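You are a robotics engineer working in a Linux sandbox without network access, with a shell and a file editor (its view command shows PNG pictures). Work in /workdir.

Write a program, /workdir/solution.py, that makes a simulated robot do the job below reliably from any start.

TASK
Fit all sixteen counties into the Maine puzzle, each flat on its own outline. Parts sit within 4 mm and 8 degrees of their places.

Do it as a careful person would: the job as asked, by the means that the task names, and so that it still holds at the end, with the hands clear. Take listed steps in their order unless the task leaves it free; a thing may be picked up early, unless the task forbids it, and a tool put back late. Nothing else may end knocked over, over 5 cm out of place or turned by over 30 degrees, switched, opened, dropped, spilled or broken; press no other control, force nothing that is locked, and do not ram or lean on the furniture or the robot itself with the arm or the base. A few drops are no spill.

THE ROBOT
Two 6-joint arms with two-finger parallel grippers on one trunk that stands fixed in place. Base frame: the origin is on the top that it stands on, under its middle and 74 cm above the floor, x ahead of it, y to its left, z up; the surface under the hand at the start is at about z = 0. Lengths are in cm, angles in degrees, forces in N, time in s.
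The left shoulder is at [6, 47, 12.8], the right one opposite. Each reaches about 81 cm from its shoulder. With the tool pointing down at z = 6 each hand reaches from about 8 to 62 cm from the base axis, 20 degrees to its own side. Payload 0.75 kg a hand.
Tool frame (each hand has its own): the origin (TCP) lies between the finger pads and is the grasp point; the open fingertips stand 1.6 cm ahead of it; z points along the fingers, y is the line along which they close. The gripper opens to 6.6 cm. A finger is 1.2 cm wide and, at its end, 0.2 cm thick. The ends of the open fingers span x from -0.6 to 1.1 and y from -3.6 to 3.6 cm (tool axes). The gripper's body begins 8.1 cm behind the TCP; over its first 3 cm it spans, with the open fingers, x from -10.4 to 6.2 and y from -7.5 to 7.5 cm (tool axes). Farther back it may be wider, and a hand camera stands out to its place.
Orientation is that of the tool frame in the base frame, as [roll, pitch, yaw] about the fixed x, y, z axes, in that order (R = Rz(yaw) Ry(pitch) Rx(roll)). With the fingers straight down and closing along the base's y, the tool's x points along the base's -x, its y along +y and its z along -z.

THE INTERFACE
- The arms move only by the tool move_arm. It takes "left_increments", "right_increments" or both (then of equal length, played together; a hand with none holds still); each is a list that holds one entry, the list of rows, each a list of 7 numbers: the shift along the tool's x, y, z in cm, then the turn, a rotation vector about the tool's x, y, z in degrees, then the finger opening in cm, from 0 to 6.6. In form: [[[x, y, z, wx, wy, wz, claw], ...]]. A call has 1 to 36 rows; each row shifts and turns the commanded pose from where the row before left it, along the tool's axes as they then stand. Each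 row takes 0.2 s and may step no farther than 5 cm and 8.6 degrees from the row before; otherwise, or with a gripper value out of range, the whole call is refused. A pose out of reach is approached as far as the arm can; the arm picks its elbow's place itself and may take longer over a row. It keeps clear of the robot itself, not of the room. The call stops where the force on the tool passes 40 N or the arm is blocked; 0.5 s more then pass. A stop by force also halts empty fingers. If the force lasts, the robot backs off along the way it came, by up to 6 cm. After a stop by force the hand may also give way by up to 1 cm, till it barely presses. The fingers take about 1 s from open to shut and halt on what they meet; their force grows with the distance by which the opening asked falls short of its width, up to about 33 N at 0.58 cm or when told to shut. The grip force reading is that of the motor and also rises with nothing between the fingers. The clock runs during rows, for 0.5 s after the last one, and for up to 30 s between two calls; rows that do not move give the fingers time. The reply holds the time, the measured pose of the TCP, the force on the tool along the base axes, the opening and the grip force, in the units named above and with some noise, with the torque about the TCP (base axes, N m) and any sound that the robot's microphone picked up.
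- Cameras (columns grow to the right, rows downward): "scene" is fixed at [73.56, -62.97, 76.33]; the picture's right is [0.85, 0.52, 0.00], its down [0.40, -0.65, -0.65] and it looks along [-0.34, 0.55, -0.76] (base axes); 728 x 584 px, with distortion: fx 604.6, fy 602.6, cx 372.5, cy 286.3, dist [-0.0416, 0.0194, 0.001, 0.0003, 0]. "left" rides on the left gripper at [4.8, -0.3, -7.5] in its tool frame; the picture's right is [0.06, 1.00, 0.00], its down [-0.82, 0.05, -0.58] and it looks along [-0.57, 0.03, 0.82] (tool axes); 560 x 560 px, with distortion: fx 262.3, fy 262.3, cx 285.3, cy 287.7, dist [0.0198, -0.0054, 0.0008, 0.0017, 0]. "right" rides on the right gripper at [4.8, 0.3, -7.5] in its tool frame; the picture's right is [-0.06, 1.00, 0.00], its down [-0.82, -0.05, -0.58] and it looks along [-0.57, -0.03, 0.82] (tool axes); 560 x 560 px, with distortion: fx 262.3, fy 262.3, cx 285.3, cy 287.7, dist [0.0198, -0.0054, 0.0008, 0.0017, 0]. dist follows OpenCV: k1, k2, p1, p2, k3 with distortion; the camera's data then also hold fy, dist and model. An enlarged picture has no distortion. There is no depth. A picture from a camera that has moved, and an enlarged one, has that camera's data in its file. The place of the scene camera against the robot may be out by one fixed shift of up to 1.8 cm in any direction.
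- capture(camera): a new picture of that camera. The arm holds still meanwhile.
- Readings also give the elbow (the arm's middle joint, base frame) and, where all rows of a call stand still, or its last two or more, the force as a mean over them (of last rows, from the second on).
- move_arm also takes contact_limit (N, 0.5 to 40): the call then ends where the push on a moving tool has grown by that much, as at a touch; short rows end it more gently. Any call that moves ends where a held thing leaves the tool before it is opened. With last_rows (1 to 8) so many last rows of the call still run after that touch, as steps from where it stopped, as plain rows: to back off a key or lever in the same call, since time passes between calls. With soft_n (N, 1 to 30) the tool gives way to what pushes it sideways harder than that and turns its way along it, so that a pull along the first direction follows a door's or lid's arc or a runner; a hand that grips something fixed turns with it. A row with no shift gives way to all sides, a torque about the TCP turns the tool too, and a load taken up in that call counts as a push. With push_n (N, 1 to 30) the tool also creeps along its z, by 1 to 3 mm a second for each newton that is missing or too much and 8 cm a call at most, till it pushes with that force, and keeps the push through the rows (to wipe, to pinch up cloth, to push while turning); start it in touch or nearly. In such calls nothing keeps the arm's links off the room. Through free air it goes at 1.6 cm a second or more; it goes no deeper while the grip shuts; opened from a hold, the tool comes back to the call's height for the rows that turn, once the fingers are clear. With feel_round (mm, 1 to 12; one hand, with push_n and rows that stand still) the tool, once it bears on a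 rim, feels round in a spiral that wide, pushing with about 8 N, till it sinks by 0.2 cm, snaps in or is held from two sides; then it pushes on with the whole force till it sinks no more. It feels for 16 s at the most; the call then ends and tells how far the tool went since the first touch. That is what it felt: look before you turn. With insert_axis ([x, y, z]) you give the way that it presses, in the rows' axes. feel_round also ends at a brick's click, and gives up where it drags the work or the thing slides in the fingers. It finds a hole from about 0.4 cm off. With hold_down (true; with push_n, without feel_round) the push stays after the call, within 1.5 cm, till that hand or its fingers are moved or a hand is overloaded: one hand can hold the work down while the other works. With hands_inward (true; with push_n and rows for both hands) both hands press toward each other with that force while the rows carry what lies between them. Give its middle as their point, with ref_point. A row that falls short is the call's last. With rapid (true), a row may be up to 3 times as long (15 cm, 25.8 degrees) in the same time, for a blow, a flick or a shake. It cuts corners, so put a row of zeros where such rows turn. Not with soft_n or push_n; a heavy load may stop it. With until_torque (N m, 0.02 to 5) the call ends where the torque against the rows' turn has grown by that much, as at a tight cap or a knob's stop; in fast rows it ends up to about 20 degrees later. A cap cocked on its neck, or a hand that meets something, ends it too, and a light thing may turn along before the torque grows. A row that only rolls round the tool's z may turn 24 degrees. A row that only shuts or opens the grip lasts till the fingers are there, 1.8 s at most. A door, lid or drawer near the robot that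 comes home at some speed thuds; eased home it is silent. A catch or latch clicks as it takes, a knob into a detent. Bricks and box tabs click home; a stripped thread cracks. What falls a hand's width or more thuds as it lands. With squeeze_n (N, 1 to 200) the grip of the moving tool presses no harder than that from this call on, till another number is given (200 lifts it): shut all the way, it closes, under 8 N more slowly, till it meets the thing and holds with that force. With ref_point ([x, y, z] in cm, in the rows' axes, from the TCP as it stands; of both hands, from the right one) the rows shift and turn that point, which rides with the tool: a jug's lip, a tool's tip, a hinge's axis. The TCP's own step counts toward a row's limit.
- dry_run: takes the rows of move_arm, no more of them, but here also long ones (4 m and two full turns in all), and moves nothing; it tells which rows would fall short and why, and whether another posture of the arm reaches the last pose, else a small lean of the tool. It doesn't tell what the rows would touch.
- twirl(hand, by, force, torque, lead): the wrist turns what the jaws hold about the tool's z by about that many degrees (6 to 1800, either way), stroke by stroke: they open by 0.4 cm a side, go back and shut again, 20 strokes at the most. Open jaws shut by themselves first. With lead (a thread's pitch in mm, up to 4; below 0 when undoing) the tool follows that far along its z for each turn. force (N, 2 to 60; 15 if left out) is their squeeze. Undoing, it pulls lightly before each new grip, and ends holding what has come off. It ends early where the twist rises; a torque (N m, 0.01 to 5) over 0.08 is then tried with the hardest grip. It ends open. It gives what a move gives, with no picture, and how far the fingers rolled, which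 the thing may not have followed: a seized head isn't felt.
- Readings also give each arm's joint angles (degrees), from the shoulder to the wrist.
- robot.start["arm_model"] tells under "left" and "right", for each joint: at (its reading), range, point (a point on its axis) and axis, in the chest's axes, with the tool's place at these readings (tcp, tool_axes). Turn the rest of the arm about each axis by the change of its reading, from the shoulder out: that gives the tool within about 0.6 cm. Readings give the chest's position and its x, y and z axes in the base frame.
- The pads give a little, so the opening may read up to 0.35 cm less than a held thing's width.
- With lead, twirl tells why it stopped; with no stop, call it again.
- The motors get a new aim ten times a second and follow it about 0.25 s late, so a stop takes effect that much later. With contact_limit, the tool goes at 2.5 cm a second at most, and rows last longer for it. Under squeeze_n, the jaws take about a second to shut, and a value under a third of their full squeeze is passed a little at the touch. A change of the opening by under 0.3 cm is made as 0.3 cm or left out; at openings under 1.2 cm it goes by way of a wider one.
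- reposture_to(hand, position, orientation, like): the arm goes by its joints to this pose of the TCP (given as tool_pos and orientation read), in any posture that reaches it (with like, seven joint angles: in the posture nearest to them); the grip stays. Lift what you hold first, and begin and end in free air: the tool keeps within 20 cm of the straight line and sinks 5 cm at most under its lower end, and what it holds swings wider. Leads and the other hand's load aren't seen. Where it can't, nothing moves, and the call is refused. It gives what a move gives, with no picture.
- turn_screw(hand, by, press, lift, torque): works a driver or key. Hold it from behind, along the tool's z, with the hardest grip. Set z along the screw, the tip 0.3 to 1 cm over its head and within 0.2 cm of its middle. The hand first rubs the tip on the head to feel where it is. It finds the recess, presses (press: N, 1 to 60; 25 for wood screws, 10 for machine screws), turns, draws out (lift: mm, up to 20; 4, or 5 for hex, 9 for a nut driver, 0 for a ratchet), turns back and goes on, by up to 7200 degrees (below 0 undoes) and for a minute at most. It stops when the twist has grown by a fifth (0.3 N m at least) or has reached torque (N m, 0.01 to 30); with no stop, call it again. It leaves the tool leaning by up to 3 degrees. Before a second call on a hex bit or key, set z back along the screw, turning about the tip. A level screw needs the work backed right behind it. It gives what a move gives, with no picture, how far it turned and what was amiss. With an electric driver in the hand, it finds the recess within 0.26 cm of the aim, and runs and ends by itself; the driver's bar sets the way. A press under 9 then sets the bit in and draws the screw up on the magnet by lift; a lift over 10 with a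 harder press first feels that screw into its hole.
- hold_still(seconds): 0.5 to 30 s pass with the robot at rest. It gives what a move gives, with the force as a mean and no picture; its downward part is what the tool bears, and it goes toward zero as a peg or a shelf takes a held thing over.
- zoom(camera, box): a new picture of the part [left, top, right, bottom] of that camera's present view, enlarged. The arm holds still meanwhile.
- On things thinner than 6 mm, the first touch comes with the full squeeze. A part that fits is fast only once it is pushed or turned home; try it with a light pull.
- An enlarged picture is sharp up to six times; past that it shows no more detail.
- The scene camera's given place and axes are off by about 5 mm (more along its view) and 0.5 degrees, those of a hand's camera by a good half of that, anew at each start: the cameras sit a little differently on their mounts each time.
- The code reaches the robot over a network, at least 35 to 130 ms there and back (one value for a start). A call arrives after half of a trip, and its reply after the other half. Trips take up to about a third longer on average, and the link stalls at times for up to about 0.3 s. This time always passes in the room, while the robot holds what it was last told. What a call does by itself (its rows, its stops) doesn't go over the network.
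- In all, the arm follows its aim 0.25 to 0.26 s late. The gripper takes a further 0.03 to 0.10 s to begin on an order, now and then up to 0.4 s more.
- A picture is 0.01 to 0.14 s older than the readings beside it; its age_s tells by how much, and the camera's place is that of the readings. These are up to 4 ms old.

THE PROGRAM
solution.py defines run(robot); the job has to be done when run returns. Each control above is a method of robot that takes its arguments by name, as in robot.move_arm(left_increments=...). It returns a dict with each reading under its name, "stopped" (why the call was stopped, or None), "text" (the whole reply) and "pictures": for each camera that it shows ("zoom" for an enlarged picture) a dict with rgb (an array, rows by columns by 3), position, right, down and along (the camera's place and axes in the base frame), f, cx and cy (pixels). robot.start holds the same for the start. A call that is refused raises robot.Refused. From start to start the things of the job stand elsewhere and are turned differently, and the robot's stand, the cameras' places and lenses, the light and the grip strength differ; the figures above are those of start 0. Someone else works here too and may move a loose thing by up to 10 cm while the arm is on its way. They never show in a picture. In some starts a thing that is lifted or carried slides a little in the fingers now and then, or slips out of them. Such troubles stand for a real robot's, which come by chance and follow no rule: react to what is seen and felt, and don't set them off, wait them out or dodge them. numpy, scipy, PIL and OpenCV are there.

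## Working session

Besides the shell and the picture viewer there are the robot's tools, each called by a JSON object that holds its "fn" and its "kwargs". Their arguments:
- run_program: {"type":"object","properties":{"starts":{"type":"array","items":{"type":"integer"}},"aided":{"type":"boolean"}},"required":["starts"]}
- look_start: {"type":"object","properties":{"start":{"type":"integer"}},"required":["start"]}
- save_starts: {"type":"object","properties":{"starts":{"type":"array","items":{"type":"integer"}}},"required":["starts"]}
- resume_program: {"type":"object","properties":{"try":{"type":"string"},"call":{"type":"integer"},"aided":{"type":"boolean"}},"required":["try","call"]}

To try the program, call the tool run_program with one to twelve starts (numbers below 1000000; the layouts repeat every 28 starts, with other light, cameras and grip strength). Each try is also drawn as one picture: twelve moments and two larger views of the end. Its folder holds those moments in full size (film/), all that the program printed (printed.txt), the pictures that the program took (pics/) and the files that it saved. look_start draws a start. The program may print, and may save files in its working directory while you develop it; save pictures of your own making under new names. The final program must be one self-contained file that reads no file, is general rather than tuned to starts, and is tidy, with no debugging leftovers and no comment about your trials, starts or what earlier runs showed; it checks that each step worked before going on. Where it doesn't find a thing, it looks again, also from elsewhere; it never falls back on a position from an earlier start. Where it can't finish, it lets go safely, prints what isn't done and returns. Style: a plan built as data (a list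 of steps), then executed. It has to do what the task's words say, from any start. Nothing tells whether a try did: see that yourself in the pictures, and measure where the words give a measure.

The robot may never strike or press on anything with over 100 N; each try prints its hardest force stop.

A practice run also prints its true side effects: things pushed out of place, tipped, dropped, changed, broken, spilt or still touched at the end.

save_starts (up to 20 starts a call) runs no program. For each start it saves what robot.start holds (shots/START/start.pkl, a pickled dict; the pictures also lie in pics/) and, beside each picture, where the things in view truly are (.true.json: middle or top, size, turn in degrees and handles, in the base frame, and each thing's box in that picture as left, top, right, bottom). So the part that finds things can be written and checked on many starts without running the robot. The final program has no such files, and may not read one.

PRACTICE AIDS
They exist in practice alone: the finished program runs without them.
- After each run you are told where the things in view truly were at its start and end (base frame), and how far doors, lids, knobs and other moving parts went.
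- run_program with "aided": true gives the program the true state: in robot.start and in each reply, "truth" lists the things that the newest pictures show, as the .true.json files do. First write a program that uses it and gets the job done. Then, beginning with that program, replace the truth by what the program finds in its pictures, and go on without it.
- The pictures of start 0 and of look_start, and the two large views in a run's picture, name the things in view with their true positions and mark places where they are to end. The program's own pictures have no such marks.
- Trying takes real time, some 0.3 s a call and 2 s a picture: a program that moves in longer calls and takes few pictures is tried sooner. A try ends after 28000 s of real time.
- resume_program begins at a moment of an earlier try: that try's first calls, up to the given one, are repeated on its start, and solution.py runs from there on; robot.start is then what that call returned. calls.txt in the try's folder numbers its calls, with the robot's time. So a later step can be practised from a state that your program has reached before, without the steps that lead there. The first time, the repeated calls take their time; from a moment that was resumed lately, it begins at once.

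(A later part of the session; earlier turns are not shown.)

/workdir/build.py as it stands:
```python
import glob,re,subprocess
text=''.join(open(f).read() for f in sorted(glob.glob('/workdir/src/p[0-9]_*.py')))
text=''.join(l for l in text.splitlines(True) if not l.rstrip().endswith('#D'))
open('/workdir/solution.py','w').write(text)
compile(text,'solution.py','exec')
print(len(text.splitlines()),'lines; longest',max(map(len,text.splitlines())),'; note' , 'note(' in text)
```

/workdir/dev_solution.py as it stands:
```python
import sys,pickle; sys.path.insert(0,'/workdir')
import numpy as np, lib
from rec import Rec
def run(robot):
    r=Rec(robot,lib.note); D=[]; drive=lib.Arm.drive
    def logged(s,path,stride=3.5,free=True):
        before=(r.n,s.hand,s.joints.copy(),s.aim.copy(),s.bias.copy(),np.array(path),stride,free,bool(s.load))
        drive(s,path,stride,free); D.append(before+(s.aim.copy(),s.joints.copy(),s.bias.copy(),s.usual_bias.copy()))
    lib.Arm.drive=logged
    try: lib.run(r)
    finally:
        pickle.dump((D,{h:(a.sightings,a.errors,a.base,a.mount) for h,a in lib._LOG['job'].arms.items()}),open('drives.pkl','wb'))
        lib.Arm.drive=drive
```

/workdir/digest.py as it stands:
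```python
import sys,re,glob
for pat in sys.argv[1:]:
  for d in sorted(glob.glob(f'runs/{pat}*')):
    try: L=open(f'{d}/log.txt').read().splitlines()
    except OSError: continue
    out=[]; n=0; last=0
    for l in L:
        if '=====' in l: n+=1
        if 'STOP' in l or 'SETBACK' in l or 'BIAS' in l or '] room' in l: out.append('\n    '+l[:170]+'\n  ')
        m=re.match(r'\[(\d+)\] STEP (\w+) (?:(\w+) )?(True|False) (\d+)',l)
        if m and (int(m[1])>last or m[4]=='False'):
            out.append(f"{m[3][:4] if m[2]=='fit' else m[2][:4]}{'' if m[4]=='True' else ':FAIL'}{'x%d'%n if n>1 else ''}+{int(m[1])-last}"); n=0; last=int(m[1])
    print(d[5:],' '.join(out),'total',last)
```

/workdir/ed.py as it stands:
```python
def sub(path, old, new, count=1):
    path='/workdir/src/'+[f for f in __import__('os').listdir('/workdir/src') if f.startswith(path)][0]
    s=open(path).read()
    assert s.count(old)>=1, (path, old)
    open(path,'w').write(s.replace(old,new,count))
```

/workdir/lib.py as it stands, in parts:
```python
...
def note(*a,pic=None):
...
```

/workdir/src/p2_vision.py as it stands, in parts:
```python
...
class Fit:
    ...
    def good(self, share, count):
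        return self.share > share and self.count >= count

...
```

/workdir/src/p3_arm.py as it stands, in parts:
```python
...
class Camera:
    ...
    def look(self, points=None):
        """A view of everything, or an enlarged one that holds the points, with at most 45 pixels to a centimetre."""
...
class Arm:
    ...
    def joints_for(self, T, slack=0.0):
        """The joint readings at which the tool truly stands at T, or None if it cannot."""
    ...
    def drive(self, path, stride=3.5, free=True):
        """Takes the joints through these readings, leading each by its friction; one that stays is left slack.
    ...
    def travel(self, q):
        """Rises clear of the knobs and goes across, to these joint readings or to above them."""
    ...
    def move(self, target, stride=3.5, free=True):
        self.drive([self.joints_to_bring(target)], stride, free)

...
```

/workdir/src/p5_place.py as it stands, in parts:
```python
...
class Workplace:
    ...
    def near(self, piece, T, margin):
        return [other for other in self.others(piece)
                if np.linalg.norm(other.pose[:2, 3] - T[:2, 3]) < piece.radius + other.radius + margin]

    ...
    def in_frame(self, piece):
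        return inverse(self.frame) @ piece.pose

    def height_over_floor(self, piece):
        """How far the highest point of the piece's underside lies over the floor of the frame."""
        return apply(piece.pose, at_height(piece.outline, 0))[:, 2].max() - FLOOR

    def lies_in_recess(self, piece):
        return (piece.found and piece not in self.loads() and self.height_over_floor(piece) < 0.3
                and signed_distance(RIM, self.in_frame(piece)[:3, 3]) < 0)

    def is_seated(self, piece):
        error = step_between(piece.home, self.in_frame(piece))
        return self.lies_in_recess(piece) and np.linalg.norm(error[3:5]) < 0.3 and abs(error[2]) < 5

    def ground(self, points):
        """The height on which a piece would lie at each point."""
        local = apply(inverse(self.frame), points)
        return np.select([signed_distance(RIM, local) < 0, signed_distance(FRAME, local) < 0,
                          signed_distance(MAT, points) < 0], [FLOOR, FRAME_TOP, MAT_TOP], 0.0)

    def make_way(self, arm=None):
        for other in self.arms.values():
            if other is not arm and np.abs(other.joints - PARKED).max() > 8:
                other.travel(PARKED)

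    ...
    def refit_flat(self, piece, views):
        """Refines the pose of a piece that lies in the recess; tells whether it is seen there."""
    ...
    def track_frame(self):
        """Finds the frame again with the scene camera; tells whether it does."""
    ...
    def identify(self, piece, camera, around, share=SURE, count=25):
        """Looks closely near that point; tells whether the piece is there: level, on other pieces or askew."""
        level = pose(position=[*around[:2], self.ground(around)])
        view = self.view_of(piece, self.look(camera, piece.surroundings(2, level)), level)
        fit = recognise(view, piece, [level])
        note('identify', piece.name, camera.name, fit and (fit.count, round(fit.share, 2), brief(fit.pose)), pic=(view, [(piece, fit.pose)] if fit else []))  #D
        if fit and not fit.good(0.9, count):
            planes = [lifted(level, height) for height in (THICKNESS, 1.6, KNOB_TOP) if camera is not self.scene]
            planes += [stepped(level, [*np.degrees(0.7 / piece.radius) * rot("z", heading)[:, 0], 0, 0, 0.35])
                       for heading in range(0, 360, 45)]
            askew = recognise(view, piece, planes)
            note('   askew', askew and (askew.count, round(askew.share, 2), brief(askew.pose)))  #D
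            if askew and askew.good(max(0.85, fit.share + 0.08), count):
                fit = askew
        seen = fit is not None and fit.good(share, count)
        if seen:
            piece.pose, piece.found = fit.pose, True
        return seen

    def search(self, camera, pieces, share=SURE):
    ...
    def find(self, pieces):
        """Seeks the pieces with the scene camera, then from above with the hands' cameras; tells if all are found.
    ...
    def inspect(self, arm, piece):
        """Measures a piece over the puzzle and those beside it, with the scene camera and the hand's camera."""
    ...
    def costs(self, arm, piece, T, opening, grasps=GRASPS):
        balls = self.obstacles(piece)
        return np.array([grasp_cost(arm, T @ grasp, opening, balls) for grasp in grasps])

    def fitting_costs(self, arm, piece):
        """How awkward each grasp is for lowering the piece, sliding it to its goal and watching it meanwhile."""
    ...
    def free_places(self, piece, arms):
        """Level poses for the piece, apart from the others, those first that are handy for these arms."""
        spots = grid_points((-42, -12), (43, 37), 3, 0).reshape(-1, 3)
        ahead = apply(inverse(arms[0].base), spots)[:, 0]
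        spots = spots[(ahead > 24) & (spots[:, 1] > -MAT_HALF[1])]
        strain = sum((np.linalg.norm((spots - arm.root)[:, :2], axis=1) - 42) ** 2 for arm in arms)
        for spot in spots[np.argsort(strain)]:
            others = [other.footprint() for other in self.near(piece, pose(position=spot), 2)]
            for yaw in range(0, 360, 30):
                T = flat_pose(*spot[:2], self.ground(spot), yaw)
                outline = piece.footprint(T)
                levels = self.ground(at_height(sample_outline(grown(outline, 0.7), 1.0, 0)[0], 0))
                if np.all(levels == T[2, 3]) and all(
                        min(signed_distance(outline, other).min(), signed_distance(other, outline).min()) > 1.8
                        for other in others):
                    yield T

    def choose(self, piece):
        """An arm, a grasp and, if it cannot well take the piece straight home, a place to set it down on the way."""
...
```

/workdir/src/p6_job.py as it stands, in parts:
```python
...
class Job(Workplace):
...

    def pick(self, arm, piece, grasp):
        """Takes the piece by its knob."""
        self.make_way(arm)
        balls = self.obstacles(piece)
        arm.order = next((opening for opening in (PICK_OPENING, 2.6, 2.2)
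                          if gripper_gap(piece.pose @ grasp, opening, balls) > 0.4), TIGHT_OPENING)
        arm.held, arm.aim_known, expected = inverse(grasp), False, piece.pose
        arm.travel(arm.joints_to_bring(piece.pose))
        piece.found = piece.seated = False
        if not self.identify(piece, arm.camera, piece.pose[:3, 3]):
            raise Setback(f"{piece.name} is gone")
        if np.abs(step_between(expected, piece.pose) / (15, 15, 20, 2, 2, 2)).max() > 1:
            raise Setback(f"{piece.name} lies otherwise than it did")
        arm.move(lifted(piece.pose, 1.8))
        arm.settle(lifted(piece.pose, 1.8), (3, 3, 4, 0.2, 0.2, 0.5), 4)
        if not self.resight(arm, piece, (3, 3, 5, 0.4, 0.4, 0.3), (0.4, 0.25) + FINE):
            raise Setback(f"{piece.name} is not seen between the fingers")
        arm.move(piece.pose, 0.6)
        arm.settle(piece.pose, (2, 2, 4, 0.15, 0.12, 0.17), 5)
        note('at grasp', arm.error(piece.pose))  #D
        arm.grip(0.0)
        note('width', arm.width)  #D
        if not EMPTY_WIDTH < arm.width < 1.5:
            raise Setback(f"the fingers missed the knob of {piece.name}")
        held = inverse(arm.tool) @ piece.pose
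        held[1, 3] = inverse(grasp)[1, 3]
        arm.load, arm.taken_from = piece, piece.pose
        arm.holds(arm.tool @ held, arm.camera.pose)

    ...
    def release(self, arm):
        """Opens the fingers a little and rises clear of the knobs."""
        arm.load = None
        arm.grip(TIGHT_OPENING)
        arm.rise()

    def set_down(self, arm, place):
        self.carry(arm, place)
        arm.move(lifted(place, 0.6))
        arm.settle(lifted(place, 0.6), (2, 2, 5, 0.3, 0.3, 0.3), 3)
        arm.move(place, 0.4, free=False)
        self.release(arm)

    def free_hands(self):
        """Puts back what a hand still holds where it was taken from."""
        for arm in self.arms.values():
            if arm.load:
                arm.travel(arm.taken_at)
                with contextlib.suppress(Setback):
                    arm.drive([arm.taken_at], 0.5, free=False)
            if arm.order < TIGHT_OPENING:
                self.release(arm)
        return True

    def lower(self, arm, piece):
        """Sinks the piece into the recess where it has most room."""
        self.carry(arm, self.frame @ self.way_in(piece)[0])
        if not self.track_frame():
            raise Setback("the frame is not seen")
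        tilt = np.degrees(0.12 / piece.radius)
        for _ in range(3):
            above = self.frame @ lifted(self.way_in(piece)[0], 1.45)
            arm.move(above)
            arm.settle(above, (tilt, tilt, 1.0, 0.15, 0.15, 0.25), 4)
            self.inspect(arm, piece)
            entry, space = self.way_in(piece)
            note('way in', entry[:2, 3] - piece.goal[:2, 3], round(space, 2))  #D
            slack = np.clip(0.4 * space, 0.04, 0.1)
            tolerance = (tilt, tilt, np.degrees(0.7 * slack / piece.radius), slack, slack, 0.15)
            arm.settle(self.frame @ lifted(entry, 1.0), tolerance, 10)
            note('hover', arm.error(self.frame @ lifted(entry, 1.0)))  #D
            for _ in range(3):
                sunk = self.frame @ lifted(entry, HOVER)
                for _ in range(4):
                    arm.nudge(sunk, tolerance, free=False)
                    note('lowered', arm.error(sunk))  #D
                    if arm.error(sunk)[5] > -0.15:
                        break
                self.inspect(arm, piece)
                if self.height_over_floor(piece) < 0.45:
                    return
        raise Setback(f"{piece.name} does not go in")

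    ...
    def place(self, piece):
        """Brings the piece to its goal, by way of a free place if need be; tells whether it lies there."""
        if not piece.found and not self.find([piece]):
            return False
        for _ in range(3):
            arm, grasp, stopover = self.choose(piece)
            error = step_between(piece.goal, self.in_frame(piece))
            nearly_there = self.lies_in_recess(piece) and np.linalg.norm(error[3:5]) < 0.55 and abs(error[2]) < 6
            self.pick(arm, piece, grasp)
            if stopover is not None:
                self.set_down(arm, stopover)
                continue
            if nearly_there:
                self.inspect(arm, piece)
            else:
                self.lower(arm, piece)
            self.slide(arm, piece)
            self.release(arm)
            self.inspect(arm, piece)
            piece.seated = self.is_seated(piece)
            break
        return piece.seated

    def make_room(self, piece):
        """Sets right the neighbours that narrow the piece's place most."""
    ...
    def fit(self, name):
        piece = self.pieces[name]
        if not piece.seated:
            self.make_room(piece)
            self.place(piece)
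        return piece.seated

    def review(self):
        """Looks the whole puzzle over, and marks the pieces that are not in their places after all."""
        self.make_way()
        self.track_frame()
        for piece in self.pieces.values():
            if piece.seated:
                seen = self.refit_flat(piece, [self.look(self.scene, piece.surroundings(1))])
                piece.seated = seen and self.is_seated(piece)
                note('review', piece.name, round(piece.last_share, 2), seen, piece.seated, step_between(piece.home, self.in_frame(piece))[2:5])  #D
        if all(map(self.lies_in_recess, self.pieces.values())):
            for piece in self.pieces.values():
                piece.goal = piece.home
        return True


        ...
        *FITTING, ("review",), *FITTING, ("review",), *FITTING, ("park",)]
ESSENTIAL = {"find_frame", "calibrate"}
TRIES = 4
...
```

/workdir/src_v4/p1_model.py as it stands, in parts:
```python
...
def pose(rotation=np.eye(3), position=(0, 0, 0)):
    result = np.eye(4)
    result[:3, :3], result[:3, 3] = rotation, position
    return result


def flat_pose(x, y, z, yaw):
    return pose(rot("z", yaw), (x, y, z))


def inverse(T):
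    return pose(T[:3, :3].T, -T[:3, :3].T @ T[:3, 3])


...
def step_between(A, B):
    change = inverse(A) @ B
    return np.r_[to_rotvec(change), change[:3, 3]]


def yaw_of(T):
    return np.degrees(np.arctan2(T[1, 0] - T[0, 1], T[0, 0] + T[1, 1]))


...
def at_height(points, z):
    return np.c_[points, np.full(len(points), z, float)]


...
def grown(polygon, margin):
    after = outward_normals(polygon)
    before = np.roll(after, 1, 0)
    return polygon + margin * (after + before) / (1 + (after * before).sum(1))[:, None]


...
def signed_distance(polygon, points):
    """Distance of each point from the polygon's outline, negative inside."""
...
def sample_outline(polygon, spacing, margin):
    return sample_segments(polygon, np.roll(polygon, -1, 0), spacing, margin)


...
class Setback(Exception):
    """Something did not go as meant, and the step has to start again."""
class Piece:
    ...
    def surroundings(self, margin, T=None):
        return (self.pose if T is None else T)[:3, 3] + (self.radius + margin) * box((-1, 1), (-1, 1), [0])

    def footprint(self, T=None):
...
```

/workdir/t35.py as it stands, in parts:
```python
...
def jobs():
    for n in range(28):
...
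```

```bash
cd /workdir && cat > e2.py <<'EOF'
from ed import sub
sub('p1','''def yaw_of(T):''','''def alike(A, B, tilt, turn, shift):
    return bool(np.all(np.abs(step_between(A, B)) < (tilt, tilt, turn, shift, shift, shift)))


def yaw_of(T):''')
sub('p5','''        return self.lies_in_recess(piece) and np.linalg.norm(error[3:5]) < 0.3 and abs(error[2]) < 5
''','''        return self.lies_in_recess(piece) and np.linalg.norm(error[3:5]) < 0.3 and abs(error[2]) < 5

    def is_nearly_there(self, piece):
        return piece.found and self.height_over_floor(piece) < 0.45 and alike(piece.goal, self.in_frame(piece), 10, 6, 0.5)
''')
sub('p5','''    def make_way(self, arm=None):''','''    def lies_free(self, piece, T, gap):
        """Whether the piece at T would lie on even ground, with that gap to the others."""
        outline = piece.footprint(T)
        levels = self.ground(at_height(sample_outline(grown(outline, 0.7), 1.0, 0)[0], 0))
        others = (other.footprint() for other in self.near(piece, T, gap))
        return np.ptp(levels) == 0 and all(
            min(signed_distance(outline, other).min(), signed_distance(other, outline).min()) > gap for other in others)

    def make_way(self, arm=None):''')
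sub('p5','''            others = [other.footprint() for other in self.near(piece, pose(position=spot), 2)]
            for yaw in range(0, 360, 30):
                T = flat_pose(*spot[:2], self.ground(spot), yaw)
                outline = piece.footprint(T)
                levels = self.ground(at_height(sample_outline(grown(outline, 0.7), 1.0, 0)[0], 0))
                if np.all(levels == T[2, 3]) and all(
                        min(signed_distance(outline, other).min(), signed_distance(other, outline).min()) > 1.8
                        for other in others):
                    yield T
''','''            for yaw in range(0, 360, 30):
                T = flat_pose(*spot[:2], self.ground(spot), yaw)
                if self.lies_free(piece, T, 1.8):
                    yield T
''')
sub('p5','''        """Looks closely near that point; tells whether the piece is there: level, on other pieces or askew."""
''','''        """Looks closely near that point; tells whether the piece is there: level, on other pieces or askew.

        A doubtful match will do where it agrees with what was seen before.
        """
''')
sub('p5','''        if fit and not fit.good(0.9, count):
''','''        if fit and not fit.good(DOUBTFUL if self.lies_free(piece, fit.pose, 0.3) else 0.9, count):
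''')
sub('p5','''        seen = fit is not None and fit.good(share, count)
        if seen:
            piece.pose, piece.found = fit.pose, True
        return seen
''','''        if fit and piece.found and alike(piece.pose, fit.pose, 8, 5, 0.6):
            share = DOUBTFUL
        piece.found = fit is not None and fit.good(share, count)
        if piece.found:
            piece.pose = fit.pose
        return piece.found
''')
sub('p6','''    def pick(self, arm, piece, grasp):
        """Takes the piece by its knob."""
        self.make_way(arm)
''','''    def approach(self, arm, piece, grasp):
        """Brings the open hand over the piece and looks whether that still lies as it did."""
        self.make_way(arm)
''')
sub('p6','''        piece.found = piece.seated = False
''','''        piece.seated = False
''')
sub('p6','''        if np.abs(step_between(expected, piece.pose) / (15, 15, 20, 2, 2, 2)).max() > 1:
            raise Setback(f"{piece.name} lies otherwise than it did")
''','''        if not alike(expected, piece.pose, 15, 20, 2):
            raise Setback(f"{piece.name} lies otherwise than it did")

    def pick(self, arm, piece, grasp):
        """Takes the piece by its knob."""
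        self.approach(arm, piece, grasp)
''')
sub('p6','''        if not EMPTY_WIDTH < arm.width < 1.5:
''','''        if not EMPTY_WIDTH < arm.width < 1.5:
            piece.found = False
''')
sub('p6','''        arm.move(place, 0.4, free=False)
        self.release(arm)
''','''        with contextlib.suppress(Setback):
            arm.move(place, 0.4, free=False)
        self.release(arm)
''')
sub('p6','''        """Puts back what a hand still holds where it was taken from."""
        for arm in self.arms.values():
            if arm.load:
                arm.travel(arm.taken_at)
                with contextlib.suppress(Setback):
                    arm.drive([arm.taken_at], 0.5, free=False)
            if arm.order < TIGHT_OPENING:
''','''        """Lets go of what a hand still holds: at its goal if it has got there, or else on a free place."""
        for arm in self.arms.values():
            if arm.load and not self.is_nearly_there(arm.load):
                handy = (T for T in itertools.islice(self.free_places(arm.load, [arm]), 200)
                         if self.costs(arm, arm.load, T, PICK_OPENING, [inverse(arm.held)])[0] < 6)
                self.set_down(arm, next(handy, arm.taken_from))
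            elif arm.order < TIGHT_OPENING:
''')
sub('p6','''            slack = np.clip''','''            if space < -0.15:
                raise Setback(f"there is no room for {piece.name}")
            slack = np.clip''')
sub('p6','''        if not piece.found and not self.find([piece]):
            return False
        for _ in range(3):
            arm, grasp, stopover = self.choose(piece)
            error = step_between(piece.goal, self.in_frame(piece))
            nearly_there = self.lies_in_recess(piece) and np.linalg.norm(error[3:5]) < 0.55 and abs(error[2]) < 6
            self.pick(arm, piece, grasp)
''','''        for _ in range(3):
            if not piece.found and not self.find([piece]):
                return False
            arm, grasp, stopover = self.choose(piece)
            self.pick(arm, piece, grasp)
''')
sub('p6','''            if nearly_there:
''','''            if self.is_nearly_there(piece):
''')
sub('p6','''            self.make_room(piece)
            self.place(piece)
''','''            if not self.is_nearly_there(piece):
                self.make_room(piece)
            self.place(piece)
''')
s=open('src/p6_job.py').read()
a=s.index('    def review(self):'); b=s.index('ESSENTIAL =')
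s=s[:a]+'''    def seems_seated(self, piece):
        seen = self.refit_flat(piece, [self.look(self.scene, piece.surroundings(1))])
        note('review', piece.name, round(piece.last_share, 2), seen, self.is_seated(piece), step_between(piece.home, self.in_frame(piece))[2:5])  #D
        return seen and self.is_seated(piece)

    def review(self):
        """Looks the puzzle over with the scene camera; a piece that seems out of place gets a look from close by."""
        self.make_way()
        self.track_frame()
        for piece in [piece for piece in self.pieces.values() if piece.seated and not self.seems_seated(piece)]:
            piece.seated = False
            with contextlib.suppress(Setback):
                arm, grasp, _ = self.choose(piece)
                self.approach(arm, piece, grasp)
                self.inspect(arm, piece)
                piece.seated = self.is_seated(piece)
            note('second look', piece.name, piece.seated)  #D
        if all(map(self.lies_in_recess, self.pieces.values())):
            for piece in self.pieces.values():
                piece.goal = piece.home
        return True


# A step that fits a county does nothing where that one is in place, so each round also mends what came before.
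FITTING = [("fit", name) for name in LEANINGS]
PLAN = [("park",), ("find_frame",),
        ("balance", "right"), ("calibrate", "right"), ("balance", "left"), ("calibrate", "left"), ("survey",),
        *FITTING[:9], ("review",), *FITTING[:12], ("review",), *FITTING[:14], ("review",),
        *FITTING, ("review",), *FITTING, ("review",), *FITTING, ("park",)]
'''+s[b:]
open('src/p6_job.py','w').write(s)
EOF
python e2.py && python build.py && cp dev_solution.py solution.py && grep -n "all(map(self.lies_in_recess" -A1 src/p6_job.py && awk 'length>120 && !/#D$/ {print FILENAME": "FNR": "length}' src/*.py
```

```text
1545 lines; longest 124 ; note False
239:        if all(map(self.lies_in_recess, self.pieces.values())):
240-            for piece in self.pieces.values():
src/p2_vision.py: 29: 121
src/p2_vision.py: 295: 124
src/p2_vision.py: 331: 123
src/p3_arm.py: 31: 123
src/p4_plan.py: 69: 123
src/p5_place.py: 52: 123
src/p5_place.py: 84: 121
src/p5_place.py: 278: 122
```

```bash
cd /workdir && cat > t51.py <<'EOF'
from t35 import *
J=sorted(jobs(),key=lambda j:-j[1][0,3])
for n,F,job in J[:3]+J[-1:]:
    out=[]; t=time.time()
    for p in job.pieces.values(): p.pose=None
    for p in job.pieces.values():
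        c=[job.fitting_costs(a,p) for a in job.arms.values()]
        k=int(np.argmin([x.min() for x in c])); a=list(job.arms.values())[k]; g=GRASPS[c[k].argmin()]
        out.append(f"{p.name[:4]}{'RL'[k]}{c[k].min():.1f}/e{a.joints_for(p.goal@g)[2]:.0f}")
        p.pose=p.goal; p.found=True
    print(n,F[:2,3].round(1),' '.join(out),round(time.time()-t))
EOF
python t51.py & (timeout 500 python t24.py 0 | tr '|' '\n' | awk '{print $2}' | sort -n | head -5 | tr '\n' ' '); wait
```

```text
25 [50.1  2.2] YorkR2.4/e55 OxfoR1.3/e61 CumbR2.3/e44 ArooL0.6/e71 WashL0.8/e68 HancL1.2/e50 PenoL1.0/e60 PiscL1.0/e60 SomeR1.0/e58 WaldL1.8/e59 KnoxL3.2/e52 LincR4.7/e46 SagaR2.5/e52 AndrR1.8/e56 KennR1.8/e54 FranR1.1/e54 5
6 [49.9  7.9] YorkR3.2/e48 OxfoR1.9/e57 CumbL2.7/e48 ArooL0.4/e85 WashL0.5/e68 HancL0.8/e68 PenoL0.7/e64 PiscL0.6/e63 SomeL1.0/e61 WaldL1.3/e65 KnoxL1.5/e57 LincL5.1/e43 SagaR4.4/e37 AndrL2.1/e51 KennL1.5/e52 FranL1.4/e55 6
19 [49.9  7.5] YorkR3.2/e47 OxfoR1.8/e58 CumbL2.7/e46 ArooL0.4/e84 WashL0.5/e68 HancL0.8/e67 PenoL0.7/e63 PiscL0.7/e62 SomeL1.0/e61 WaldL1.3/e64 KnoxL1.5/e56 LincL5.2/e43 SagaR4.1/e38 AndrL2.0/e49 KennL1.5/e51 FranL1.5/e53 6
24 [33.7  2.2] YorkR0.6/e63 OxfoR0.4/e82 CumbR0.6/e63 ArooL0.3/e88 WashL0.4/e84 HancL0.4/e81 PenoL0.4/e86 PiscL0.4/e81 SomeR0.4/e83 WaldL0.6/e68 KnoxL0.7/e63 LincR0.9/e63 SagaR0.8/e70 AndrR0.5/e70 KennR0.6/e64 FranR0.4/e83 10
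 0.89 0.93 0.94 0.96 
```

{"fn": "run_program", "kwargs": {"starts": [1003,1014,1027,1009,1010]}}

```text
start 1003: the program ran to its end; ended at 1155 s after 906 calls; force stops 0; side effects: none; picture: runs/026_start1003/film.png
truly, at the start (base frame, cm): puzzle frame middle [43.4, 2.5, 1.3], turned 92.0 degrees; aroostook piece middle [52.8, -26.2, 1.9], turned 78.0 degrees; somerset piece middle [48.7, 35.8, 1.9], turned 5.0 degrees; piscataquis piece middle [38.0, -18.3, 1.9], turned -45.0 degrees; penobscot piece middle [43.7, 21.1, 1.9], turned 92.0 degrees; washington piece middle [30.0, -31.7, 1.9], turned 23.0 degrees; oxford piece middle [23.5, 27.7, 1.7], turned -140.0 degrees; franklin piece middle [47.6, -37.4, 1.9], turned 66.0 degrees; hancock piece middle [31.6, 37.6, 1.9], turned 91.0 degrees; kennebec piece middle [61.2, -38.2, 1.9], turned -5.0 degrees; waldo piece middle [31.8, 29.2, 1.9], turned -119.0 degrees; cumberland piece middle [47.7, -15.1, 1.9], turned 94.0 degrees; york piece middle [57.6, 35.5, 1.9], turned 43.0 degrees; androscoggin piece middle [56.8, -14.7, 1.9], turned -155.0 degrees; lincoln piece middle [58.2, 20.5, 1.9], turned -163.0 degrees; sagadahoc piece middle [38.6, -39.2, 1.9], turned 101.0 degrees
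truly, at the end (base frame, cm): puzzle frame middle [43.5, 2.5, 1.3], turned 92.0 degrees; aroostook piece middle [34.9, 2.6, 2.6], turned 92.0 degrees; somerset piece middle [41.0, -2.2, 2.6], turned 92.0 degrees; piscataquis piece middle [39.7, 1.1, 2.6], turned 92.0 degrees; penobscot piece middle [41.5, 4.6, 2.6], turned 93.0 degrees; washington piece middle [44.5, 10.0, 2.6], turned 92.0 degrees; oxford piece middle [48.8, -6.4, 2.6], turned 92.0 degrees; franklin piece middle [45.2, -4.5, 2.6], turned 92.0 degrees; hancock piece middle [46.9, 6.5, 2.6], turned 92.0 degrees; kennebec piece middle [49.5, -0.7, 2.6], turned 92.0 degrees; waldo piece middle [48.3, 2.8, 2.6], turned 93.0 degrees; cumberland piece middle [54.4, -3.9, 2.6], turned 92.0 degrees; york piece middle [56.6, -5.6, 2.6], turned 92.0 degrees; androscoggin piece middle [51.0, -3.4, 2.6], turned 92.0 degrees; lincoln piece middle [52.5, 1.5, 2.6], turned 92.0 degrees; sagadahoc piece middle [53.6, -0.9, 2.6], turned 92.0 degrees
fit York: York lies otherwise than it did
fit Knox: Knox lies otherwise than it did
fit Lincoln: the piece slipped out
All sixteen counties are in place.

start 1014: the program ran to its end; ended at 1017 s after 843 calls; force stops 0; side effects: none; picture: runs/026_start1014/film.png
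truly, at the start (base frame, cm): puzzle frame middle [49.9, 7.9, 1.3], turned 90.0 degrees; aroostook piece middle [58.0, -21.3, 1.9], turned 76.0 degrees; somerset piece middle [53.8, 47.1, 1.9], turned -11.0 degrees; piscataquis piece middle [37.3, -20.1, 1.9], turned 91.0 degrees; penobscot piece middle [51.7, 28.8, 1.9], turned 113.0 degrees; washington piece middle [35.6, -28.1, 1.9], turned 88.0 degrees; oxford piece middle [42.7, 37.3, 1.9], turned 92.0 degrees; franklin piece middle [52.3, -32.2, 1.9], turned 64.0 degrees; hancock piece middle [42.2, 43.9, 1.9], turned -103.0 degrees; kennebec piece middle [62.7, -29.2, 1.9], turned 55.0 degrees; waldo piece middle [29.5, 46.0, 1.3], turned 28.0 degrees; cumberland piece middle [53.4, -10.0, 1.9], turned 92.0 degrees; york piece middle [63.2, 36.2, 1.9], turned -28.0 degrees; androscoggin piece middle [46.4, -21.8, 1.9], turned -137.0 degrees; lincoln piece middle [62.6, 25.0, 1.9], turned 110.0 degrees; sagadahoc piece middle [35.5, -34.9, 1.9], turned 167.0 degrees
truly, at the end (base frame, cm): puzzle frame middle [49.9, 7.9, 1.3], turned 90.0 degrees; aroostook piece middle [41.3, 8.4, 2.6], turned 89.0 degrees; somerset piece middle [47.2, 3.2, 2.6], turned 89.0 degrees; piscataquis piece middle [46.0, 6.7, 2.6], turned 90.0 degrees; penobscot piece middle [47.9, 10.1, 2.6], turned 90.0 degrees; washington piece middle [51.3, 15.3, 2.6], turned 90.0 degrees; oxford piece middle [54.9, -1.2, 2.6], turned 90.0 degrees; franklin piece middle [51.3, 0.8, 2.6], turned 89.0 degrees; hancock piece middle [53.5, 11.6, 2.6], turned 90.0 degrees; kennebec piece middle [55.9, 4.4, 2.6], turned 90.0 degrees; waldo piece middle [54.7, 8.0, 2.6], turned 90.0 degrees; cumberland piece middle [60.5, 0.9, 2.6], turned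 90.0 degrees; york piece middle [62.6, -0.8, 2.6], turned 90.0 degrees; androscoggin piece middle [57.1, 1.6, 2.6], turned 90.0 degrees; lincoln piece middle [58.8, 6.6, 2.6], turned 89.0 degrees; sagadahoc piece middle [59.8, 4.0, 2.6], turned 90.0 degrees
All sixteen counties are in place.

start 1027: the program ran to its end; ended at 1095 s after 936 calls; force stops 0; side effects: none; picture: runs/026_start1027/film.png
truly, at the start (base frame, cm): puzzle frame middle [49.9, 7.5, 1.3], turned 91.0 degrees; aroostook piece middle [58.7, -21.4, 1.9], turned 77.0 degrees; somerset piece middle [53.3, 44.8, 1.9], turned 63.0 degrees; piscataquis piece middle [42.8, -14.6, 1.9], turned 105.0 degrees; penobscot piece middle [48.6, 30.9, 1.9], turned -178.0 degrees; washington piece middle [19.9, -21.1, 1.3], turned 26.0 degrees; oxford piece middle [34.6, 33.7, 1.9], turned -36.0 degrees; franklin piece middle [52.2, -34.9, 1.9], turned -156.0 degrees; hancock piece middle [38.9, 42.9, 1.9], turned 89.0 degrees; kennebec piece middle [60.5, -35.2, 1.9], turned -65.0 degrees; waldo piece middle [35.4, 23.6, 1.9], turned -36.0 degrees; cumberland piece middle [53.7, -10.2, 1.9], turned 93.0 degrees; york piece middle [65.2, 31.8, 1.9], turned 28.0 degrees; androscoggin piece middle [60.6, -11.1, 1.9], turned -89.0 degrees; lincoln piece middle [62.1, 25.0, 1.9], turned 111.0 degrees; sagadahoc piece middle [35.9, -35.3, 1.9], turned -144.0 degrees
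truly, at the end (base frame, cm): puzzle frame middle [50.0, 7.6, 1.3], turned 91.0 degrees; aroostook piece middle [41.4, 7.9, 2.6], turned 91.0 degrees; somerset piece middle [47.4, 2.8, 2.6], turned 91.0 degrees; piscataquis piece middle [46.1, 6.3, 2.6], turned 91.0 degrees; penobscot piece middle [48.0, 9.7, 2.6], turned 91.0 degrees; washington piece middle [51.2, 15.1, 2.6], turned 91.0 degrees; oxford piece middle [55.1, -1.4, 2.6], turned 91.0 degrees; franklin piece middle [51.5, 0.5, 2.6], turned 91.0 degrees; hancock piece middle [53.5, 11.5, 2.6], turned 91.0 degrees; kennebec piece middle [55.9, 4.2, 2.6], turned 92.0 degrees; waldo piece middle [54.8, 7.8, 2.6], turned 91.0 degrees; cumberland piece middle [60.7, 0.9, 2.6], turned 91.0 degrees; york piece middle [62.8, -0.8, 2.6], turned 91.0 degrees; androscoggin piece middle [57.3, 1.5, 2.6], turned 91.0 degrees; lincoln piece middle [58.8, 6.4, 2.6], turned 91.0 degrees; sagadahoc piece middle [60.0, 3.9, 2.6], turned 91.0 degrees
fit Lincoln: the fingers missed the knob of Lincoln
fit Lincoln: the fingers missed the knob of Lincoln
fit Lincoln: the fingers missed the knob of Lincoln
fit Lincoln: the fingers missed the knob of Lincoln
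All sixteen counties are in place.

start 1009: the program ran to its end; ended at 904 s after 754 calls; force stops 0; side effects: none; picture: runs/026_start1009/film.png
truly, at the start (base frame, cm): puzzle frame middle [39.5, 7.0, 1.3], turned 90.0 degrees; aroostook piece middle [47.8, -22.0, 1.9], turned 76.0 degrees; somerset piece middle [45.0, 48.1, 1.9], turned -68.0 degrees; piscataquis piece middle [23.4, -17.4, 1.9], turned 89.0 degrees; penobscot piece middle [39.6, 27.0, 1.9], turned -81.0 degrees; washington piece middle [23.7, -29.6, 1.9], turned 26.0 degrees; oxford piece middle [24.9, 27.9, 1.9], turned 7.0 degrees; franklin piece middle [45.5, -35.2, 1.9], turned -11.0 degrees; hancock piece middle [29.0, 42.5, 1.9], turned 89.0 degrees; kennebec piece middle [52.2, -34.2, 1.9], turned 47.0 degrees; waldo piece middle [21.5, 39.2, 1.7], turned 89.0 degrees; cumberland piece middle [43.1, -10.8, 1.9], turned 92.0 degrees; york piece middle [41.6, 37.5, 1.9], turned 52.0 degrees; androscoggin piece middle [35.4, -10.0, 1.9], turned 23.0 degrees; lincoln piece middle [51.7, 27.2, 1.9], turned -67.0 degrees; sagadahoc piece middle [33.0, -34.5, 1.9], turned 99.0 degrees
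truly, at the end (base frame, cm): puzzle frame middle [39.5, 7.0, 1.3], turned 90.0 degrees; aroostook piece middle [30.9, 7.4, 2.6], turned 90.0 degrees; somerset piece middle [36.8, 2.4, 2.6], turned 90.0 degrees; piscataquis piece middle [35.6, 5.7, 2.6], turned 90.0 degrees; penobscot piece middle [37.4, 9.2, 2.6], turned 90.0 degrees; washington piece middle [40.8, 14.5, 2.6], turned 90.0 degrees; oxford piece middle [44.5, -2.0, 2.6], turned 90.0 degrees; franklin piece middle [40.9, 0.0, 2.6], turned 90.0 degrees; hancock piece middle [42.9, 10.8, 2.6], turned 90.0 degrees; kennebec piece middle [45.4, 3.5, 2.6], turned 90.0 degrees; waldo piece middle [44.3, 7.1, 2.6], turned 90.0 degrees; cumberland piece middle [50.0, 0.1, 2.6], turned 90.0 degrees; york piece middle [52.3, -1.5, 2.6], turned 90.0 degrees; androscoggin piece middle [46.8, 0.7, 2.6], turned 90.0 degrees; lincoln piece middle [48.3, 5.8, 2.6], turned 90.0 degrees; sagadahoc piece middle [49.4, 3.1, 2.6], turned 90.0 degrees
fit Androscoggin: Androscoggin is gone
All sixteen counties are in place.

start 1010: the program ran to its end; ended at 850 s after 682 calls; force stops 0; side effects: cp sagadahoc is still touched; picture: runs/026_start1010/film.png
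truly, at the start (base frame, cm): puzzle frame middle [49.5, 7.0, 1.3], turned 90.0 degrees; aroostook piece middle [57.8, -22.0, 1.9], turned 76.0 degrees; somerset piece middle [48.4, 46.8, 1.9], turned 41.0 degrees; piscataquis piece middle [36.8, -10.7, 1.9], turned 86.0 degrees; penobscot piece middle [51.1, 27.9, 1.9], turned 114.0 degrees; washington piece middle [31.4, -22.9, 1.7], turned 134.0 degrees; oxford piece middle [35.2, 33.4, 1.9], turned -66.0 degrees; franklin piece middle [52.1, -33.0, 1.9], turned 64.0 degrees; hancock piece middle [30.1, 42.9, 1.6], turned 124.0 degrees; kennebec piece middle [62.6, -29.9, 1.9], turned 55.0 degrees; waldo piece middle [33.8, 24.1, 1.9], turned -155.0 degrees; cumberland piece middle [53.1, -10.8, 1.9], turned 92.0 degrees; york piece middle [60.3, 35.0, 1.9], turned 53.0 degrees; androscoggin piece middle [60.7, -10.4, 1.9], turned 122.0 degrees; lincoln piece middle [64.7, 27.2, 1.9], turned 25.0 degrees; sagadahoc piece middle [34.8, -35.3, 1.9], turned 83.0 degrees
truly, at the end (base frame, cm): puzzle frame middle [49.5, 7.0, 1.3], turned 90.0 degrees; aroostook piece middle [40.8, 7.4, 2.6], turned 90.0 degrees; somerset piece middle [46.8, 2.4, 2.6], turned 90.0 degrees; piscataquis piece middle [45.5, 5.7, 2.6], turned 90.0 degrees; penobscot piece middle [47.4, 9.2, 2.6], turned 90.0 degrees; washington piece middle [50.8, 14.5, 2.6], turned 90.0 degrees; oxford piece middle [54.4, -2.0, 2.6], turned 90.0 degrees; franklin piece middle [52.1, -33.0, 1.9], turned 64.0 degrees; hancock piece middle [53.0, 10.8, 2.6], turned 91.0 degrees; kennebec piece middle [62.6, -29.9, 1.9], turned 55.0 degrees; waldo piece middle [54.2, 7.1, 2.6], turned 90.0 degrees; cumberland piece middle [60.0, 0.3, 2.6], turned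 91.0 degrees; york piece middle [62.2, -1.5, 2.6], turned 90.0 degrees; androscoggin piece middle [60.7, -10.4, 1.9], turned 122.0 degrees; lincoln piece middle [57.9, 5.3, 2.6], turned 90.0 degrees; sagadahoc piece middle [36.0, -35.0, 6.7], turned 84.0 degrees
coln: out of reach
fit Lincoln: out of reach
fit Lincoln: out of reach
fit Lincoln: out of reach
fit Sagadahoc: out of reach
fit Sagadahoc: out of reach
fit Sagadahoc: out of reach
fit Sagadahoc: out of reach
fit Androscoggin: out of reach
fit Androscoggin: out of reach
fit Androscoggin: out of reach
fit Androscoggin: out of reach
fit Kennebec: out of reach
fit Kennebec: out of reach
fit Kennebec: out of reach
fit Kennebec: out of reach
fit Franklin: out of reach
fit Franklin: out of reach
fit Franklin: out of reach
fit Franklin: out of reach
review: out of reach
review: out of reach
review: out of reach
review: out of reach
fit York: out of reach
fit York: out of reach
fit York: out of reach
fit York: out of reach
fit Oxford: out of reach
fit Oxford: out of reach
fit Oxford: out of reach
fit Oxford: out of reach
fit Cumberland: out of reach
fit Cumberland: out of reach
fit Cumberland: out of reach
fit Cumberland: out of reach
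fit Aroostook: out of reach
fit Aroostook: out of reach
fit Aroostook: out of reach
fit Aroostook: out of reach
fit Washington: out of reach
fit Washington: out of reach
fit Washington: out of reach
fit Washington: out of reach
fit Hancock: out of reach
fit Hancock: out of reach
fit Hancock: out of reach
fit Hancock: out of reach
fit Penobscot: out of reach
fit Penobscot: out of reach
fit Penobscot: out of reach
fit Penobscot: out of reach
fit Piscataquis: out of reach
fit Piscataquis: out of reach
fit Piscataquis: out of reach
fit Piscataquis: out of reach
fit Somerset: out of reach
fit Somerset: out of reach
fit Somerset: out of reach
fit Somerset: out of reach
fit Waldo: out of reach
fit Waldo: out of reach
fit Waldo: out of reach
fit Waldo: out of reach
fit Knox: out of reach
fit Knox: out of reach
fit Knox: out of reach
fit Knox: out of reach
fit Lincoln: out of reach
fit Lincoln: out of reach
fit Lincoln: out of reach
fit Lincoln: out of reach
fit Sagadahoc: out of reach
fit Sagadahoc: out of reach
fit Sagadahoc: out of reach
fit Sagadahoc: out of reach
fit Androscoggin: out of reach
fit Androscoggin: out of reach
fit Androscoggin: out of reach
fit Androscoggin: out of reach
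fit Kennebec: out of reach
fit Kennebec: out of reach
fit Kennebec: out of reach
fit Kennebec: out of reach
fit Franklin: out of reach
fit Franklin: out of reach
fit Franklin: out of reach
fit Franklin: out of reach
park: out of reach
park: out of reach
park: out of reach
park: out of reach
Not in place: Lincoln, Sagadahoc, Androscoggin, Kennebec, Franklin
```

```bash
cd /workdir && python digest.py 026 | grep -v "out of reach" | cut -c1-420 | grep -v '^ *$' | head -60; grep -n -m1 -B25 "out of reach" runs/026_start1010/log.txt | cut -c1-200
```

```text
026_start1003 park+2 find+6 bala+2 cali+26 bala+3 cali+26 surv+64 
    [132] SETBACK fit York York lies otherwise than it did 
   Yorkx2+33 Oxfo+35 Cumb+39 Aroo+29 Wash+33 Hanc+40 Peno+40 Pisc+69 Some+41 revi+16 Wald+30 
    [538] SETBACK fit Knox Knox lies otherwise than it did 
   Knoxx2+43 
    [610] STOP move_arm stopped in row 2 (left hand): the held thing left the tool; the commanded pose is now the measured one 
    [610] SETBACK fit Lincoln the piece slipped out 
   Lincx2+77 revi+14 Saga+37 Andr+47 revi+16 Kenn+38 Fran+46 revix2+29 revi+23 park+2 total 906
026_start1009 park+2 find+6 bala+2 cali+26 bala+3 cali+26 surv+20 York+37 Oxfo+32 Cumb+33 Aroo+42 Washx2+51 Hanc+33 Peno+34 Pisc+32 Some+35 revi+11 Wald+44 Knox+39 Linc+32 revi+14 Saga+34 
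    [592] SETBACK fit Androscoggin Androscoggin is gone 
   Andrx2+41 revi+16 Kenn+41 Fran+31 revi+18 revi+17 park+2 total 754
026_start1010 park+2 find+6 bala+2 cali+26 bala+3 cali+26 surv+19 Yorkx2+49 Oxfo+27 Cumb+30 Aroo+29 
    [239] SETBACK fit Washington Washington is gone 
   Washx3+53 Hanc+39 Peno+43 Pisc+29 Some+38 revi+11 Wald+33 Knoxx2+49 Lincx2+69 revi+14 
    [597] room 0.035 {'Cumberland': np.float64(0.076), 'Lincoln': np.float64(0.103)} 
    [600] SETBACK fit Sagadahoc Lincoln is gone 
    [680] SETBACK fit Sagadahoc Sagadahoc does not go in 
   Saga:FAILx2+85 
   Andr:FAIL+0 
   revi:FAIL+0 
   York:FAIL+0 
   Oxfo:FAIL+0 
   Cumb:FAIL+0 
   Aroo:FAIL+0 
   Wash:FAIL+0 
   Hanc:FAIL+0 
   Peno:FAIL+0 
   Pisc:FAIL+0 
   Some:FAIL+0 
   Wald:FAIL+0 
   Knox:FAIL+0 
   Linc:FAIL+0 
   Saga:FAIL+0 
   Andr:FAIL+0 
   Kenn:FAIL+0 
   Fran:FAIL+0 
   revi:FAIL+0 
   York:FAIL+0 
   Oxfo:FAIL+0 
   Cumb:FAIL+0 
   Aroo:FAIL+0 
   Wash:FAIL+0 
   Hanc:FAIL+0 
   Peno:FAIL+0 
   Pisc:FAIL+0 
   Some:FAIL+0 
   Wald:FAIL+0 
   Knox:FAIL+0 
   Linc:FAIL+0 
   Saga:FAIL+0 
   Andr:FAIL+0 
   Kenn:FAIL+0 
   Fran:FAIL+0 
   revi:FAIL+0 
   York:FAIL+0 
   Oxfo:FAIL+0 
   Cumb:FAIL+0 
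   Aroo:FAIL+0 
   Wash:FAIL+0 
   Hanc:FAIL+0 
791-[664] lowered [ 0.62 0.57 0.18 -0.14 0.11 -0.69] 
792-[665] lowered [ 1.42 0.83 0.12 -0.2  0.21 -0.72] 
793-[666] lowered [ 1.81 1.23 0.07 -0.22 0.22 -0.71] 
794-[667] frame 77 0.99 [ 0.05 0.01 -0.01] 
795-[668] camera 361 0.95 [ 0.05 0.01 -0.02 -0.01 -0.03 0.01] elbow 50 
796-[668] piece 2 91 0.79 vs goal [-1.17 -0.66 0.16 0.49 0.2  0.79] change [ 0.61 0.52 0.22 -0.01 0.  0. ]  <199>
797-[668]  <200>
798-[669] lowered [ 1.08 1.02 -0.1 -0.22 0.21 -0.67] 
799-[670] lowered [ 1.14 1.07 -0.17 -0.2  0.17 -0.68] 
800-[671] lowered [ 0.61 0.97 0.08 -0.13 0.13 -0.67] 
801-[672] lowered [ 0.61 1.01 0.08 -0.13 0.13 -0.67] 
802-[673] frame 78 1.0 [ 0.05 0.01 -0.01] 
803-[674] camera 380 0.95 [-0.03 0.02 0.03 0.02 -0.  0.01] elbow 51 
804-[674] piece 2 98 0.84 vs goal [-0.3 -0.69 -0.28 0.43 0.29 0.78] change [ 0.32 0.36 -0.23 -0.01 0.01 0.01]  <201>
805-[674]  <202>
806-[675] lowered [ 1.02 1.  0.06 -0.17 0.17 -0.68] 
807-[676] lowered [ 0.81 0.96 0.32 -0.14 0.16 -0.68] 
808-[677] lowered [ 0.81 0.96 0.32 -0.14 0.16 -0.68] 
809-[678] lowered [ 0.81 0.96 0.32 -0.14 0.16 -0.68] 
810-[679] frame 78 1.0 [ 0.05 0.01 -0.01] 
811-[680] camera 356 0.93 [ 0.02 0.  -0.02 0.03 -0.01 -0. ] elbow 51 
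812-[680] piece 2 98 0.84 vs goal [ 0.29 -0.4 -0.33 0.41 0.28 0.78] change [ 1.1  0.54 -0.02 -0.03 0.01 0.02]  <203>
813-[680]  <204>
814-[680] SETBACK fit Sagadahoc Sagadahoc does not go in 
815-[682] resight Sagadahoc 51 0.77 [ 2.8 -0.24 4.27 0.2  0.06 -0.06]  <205>
816:[682] SETBACK fit Sagadahoc out of reach 
```

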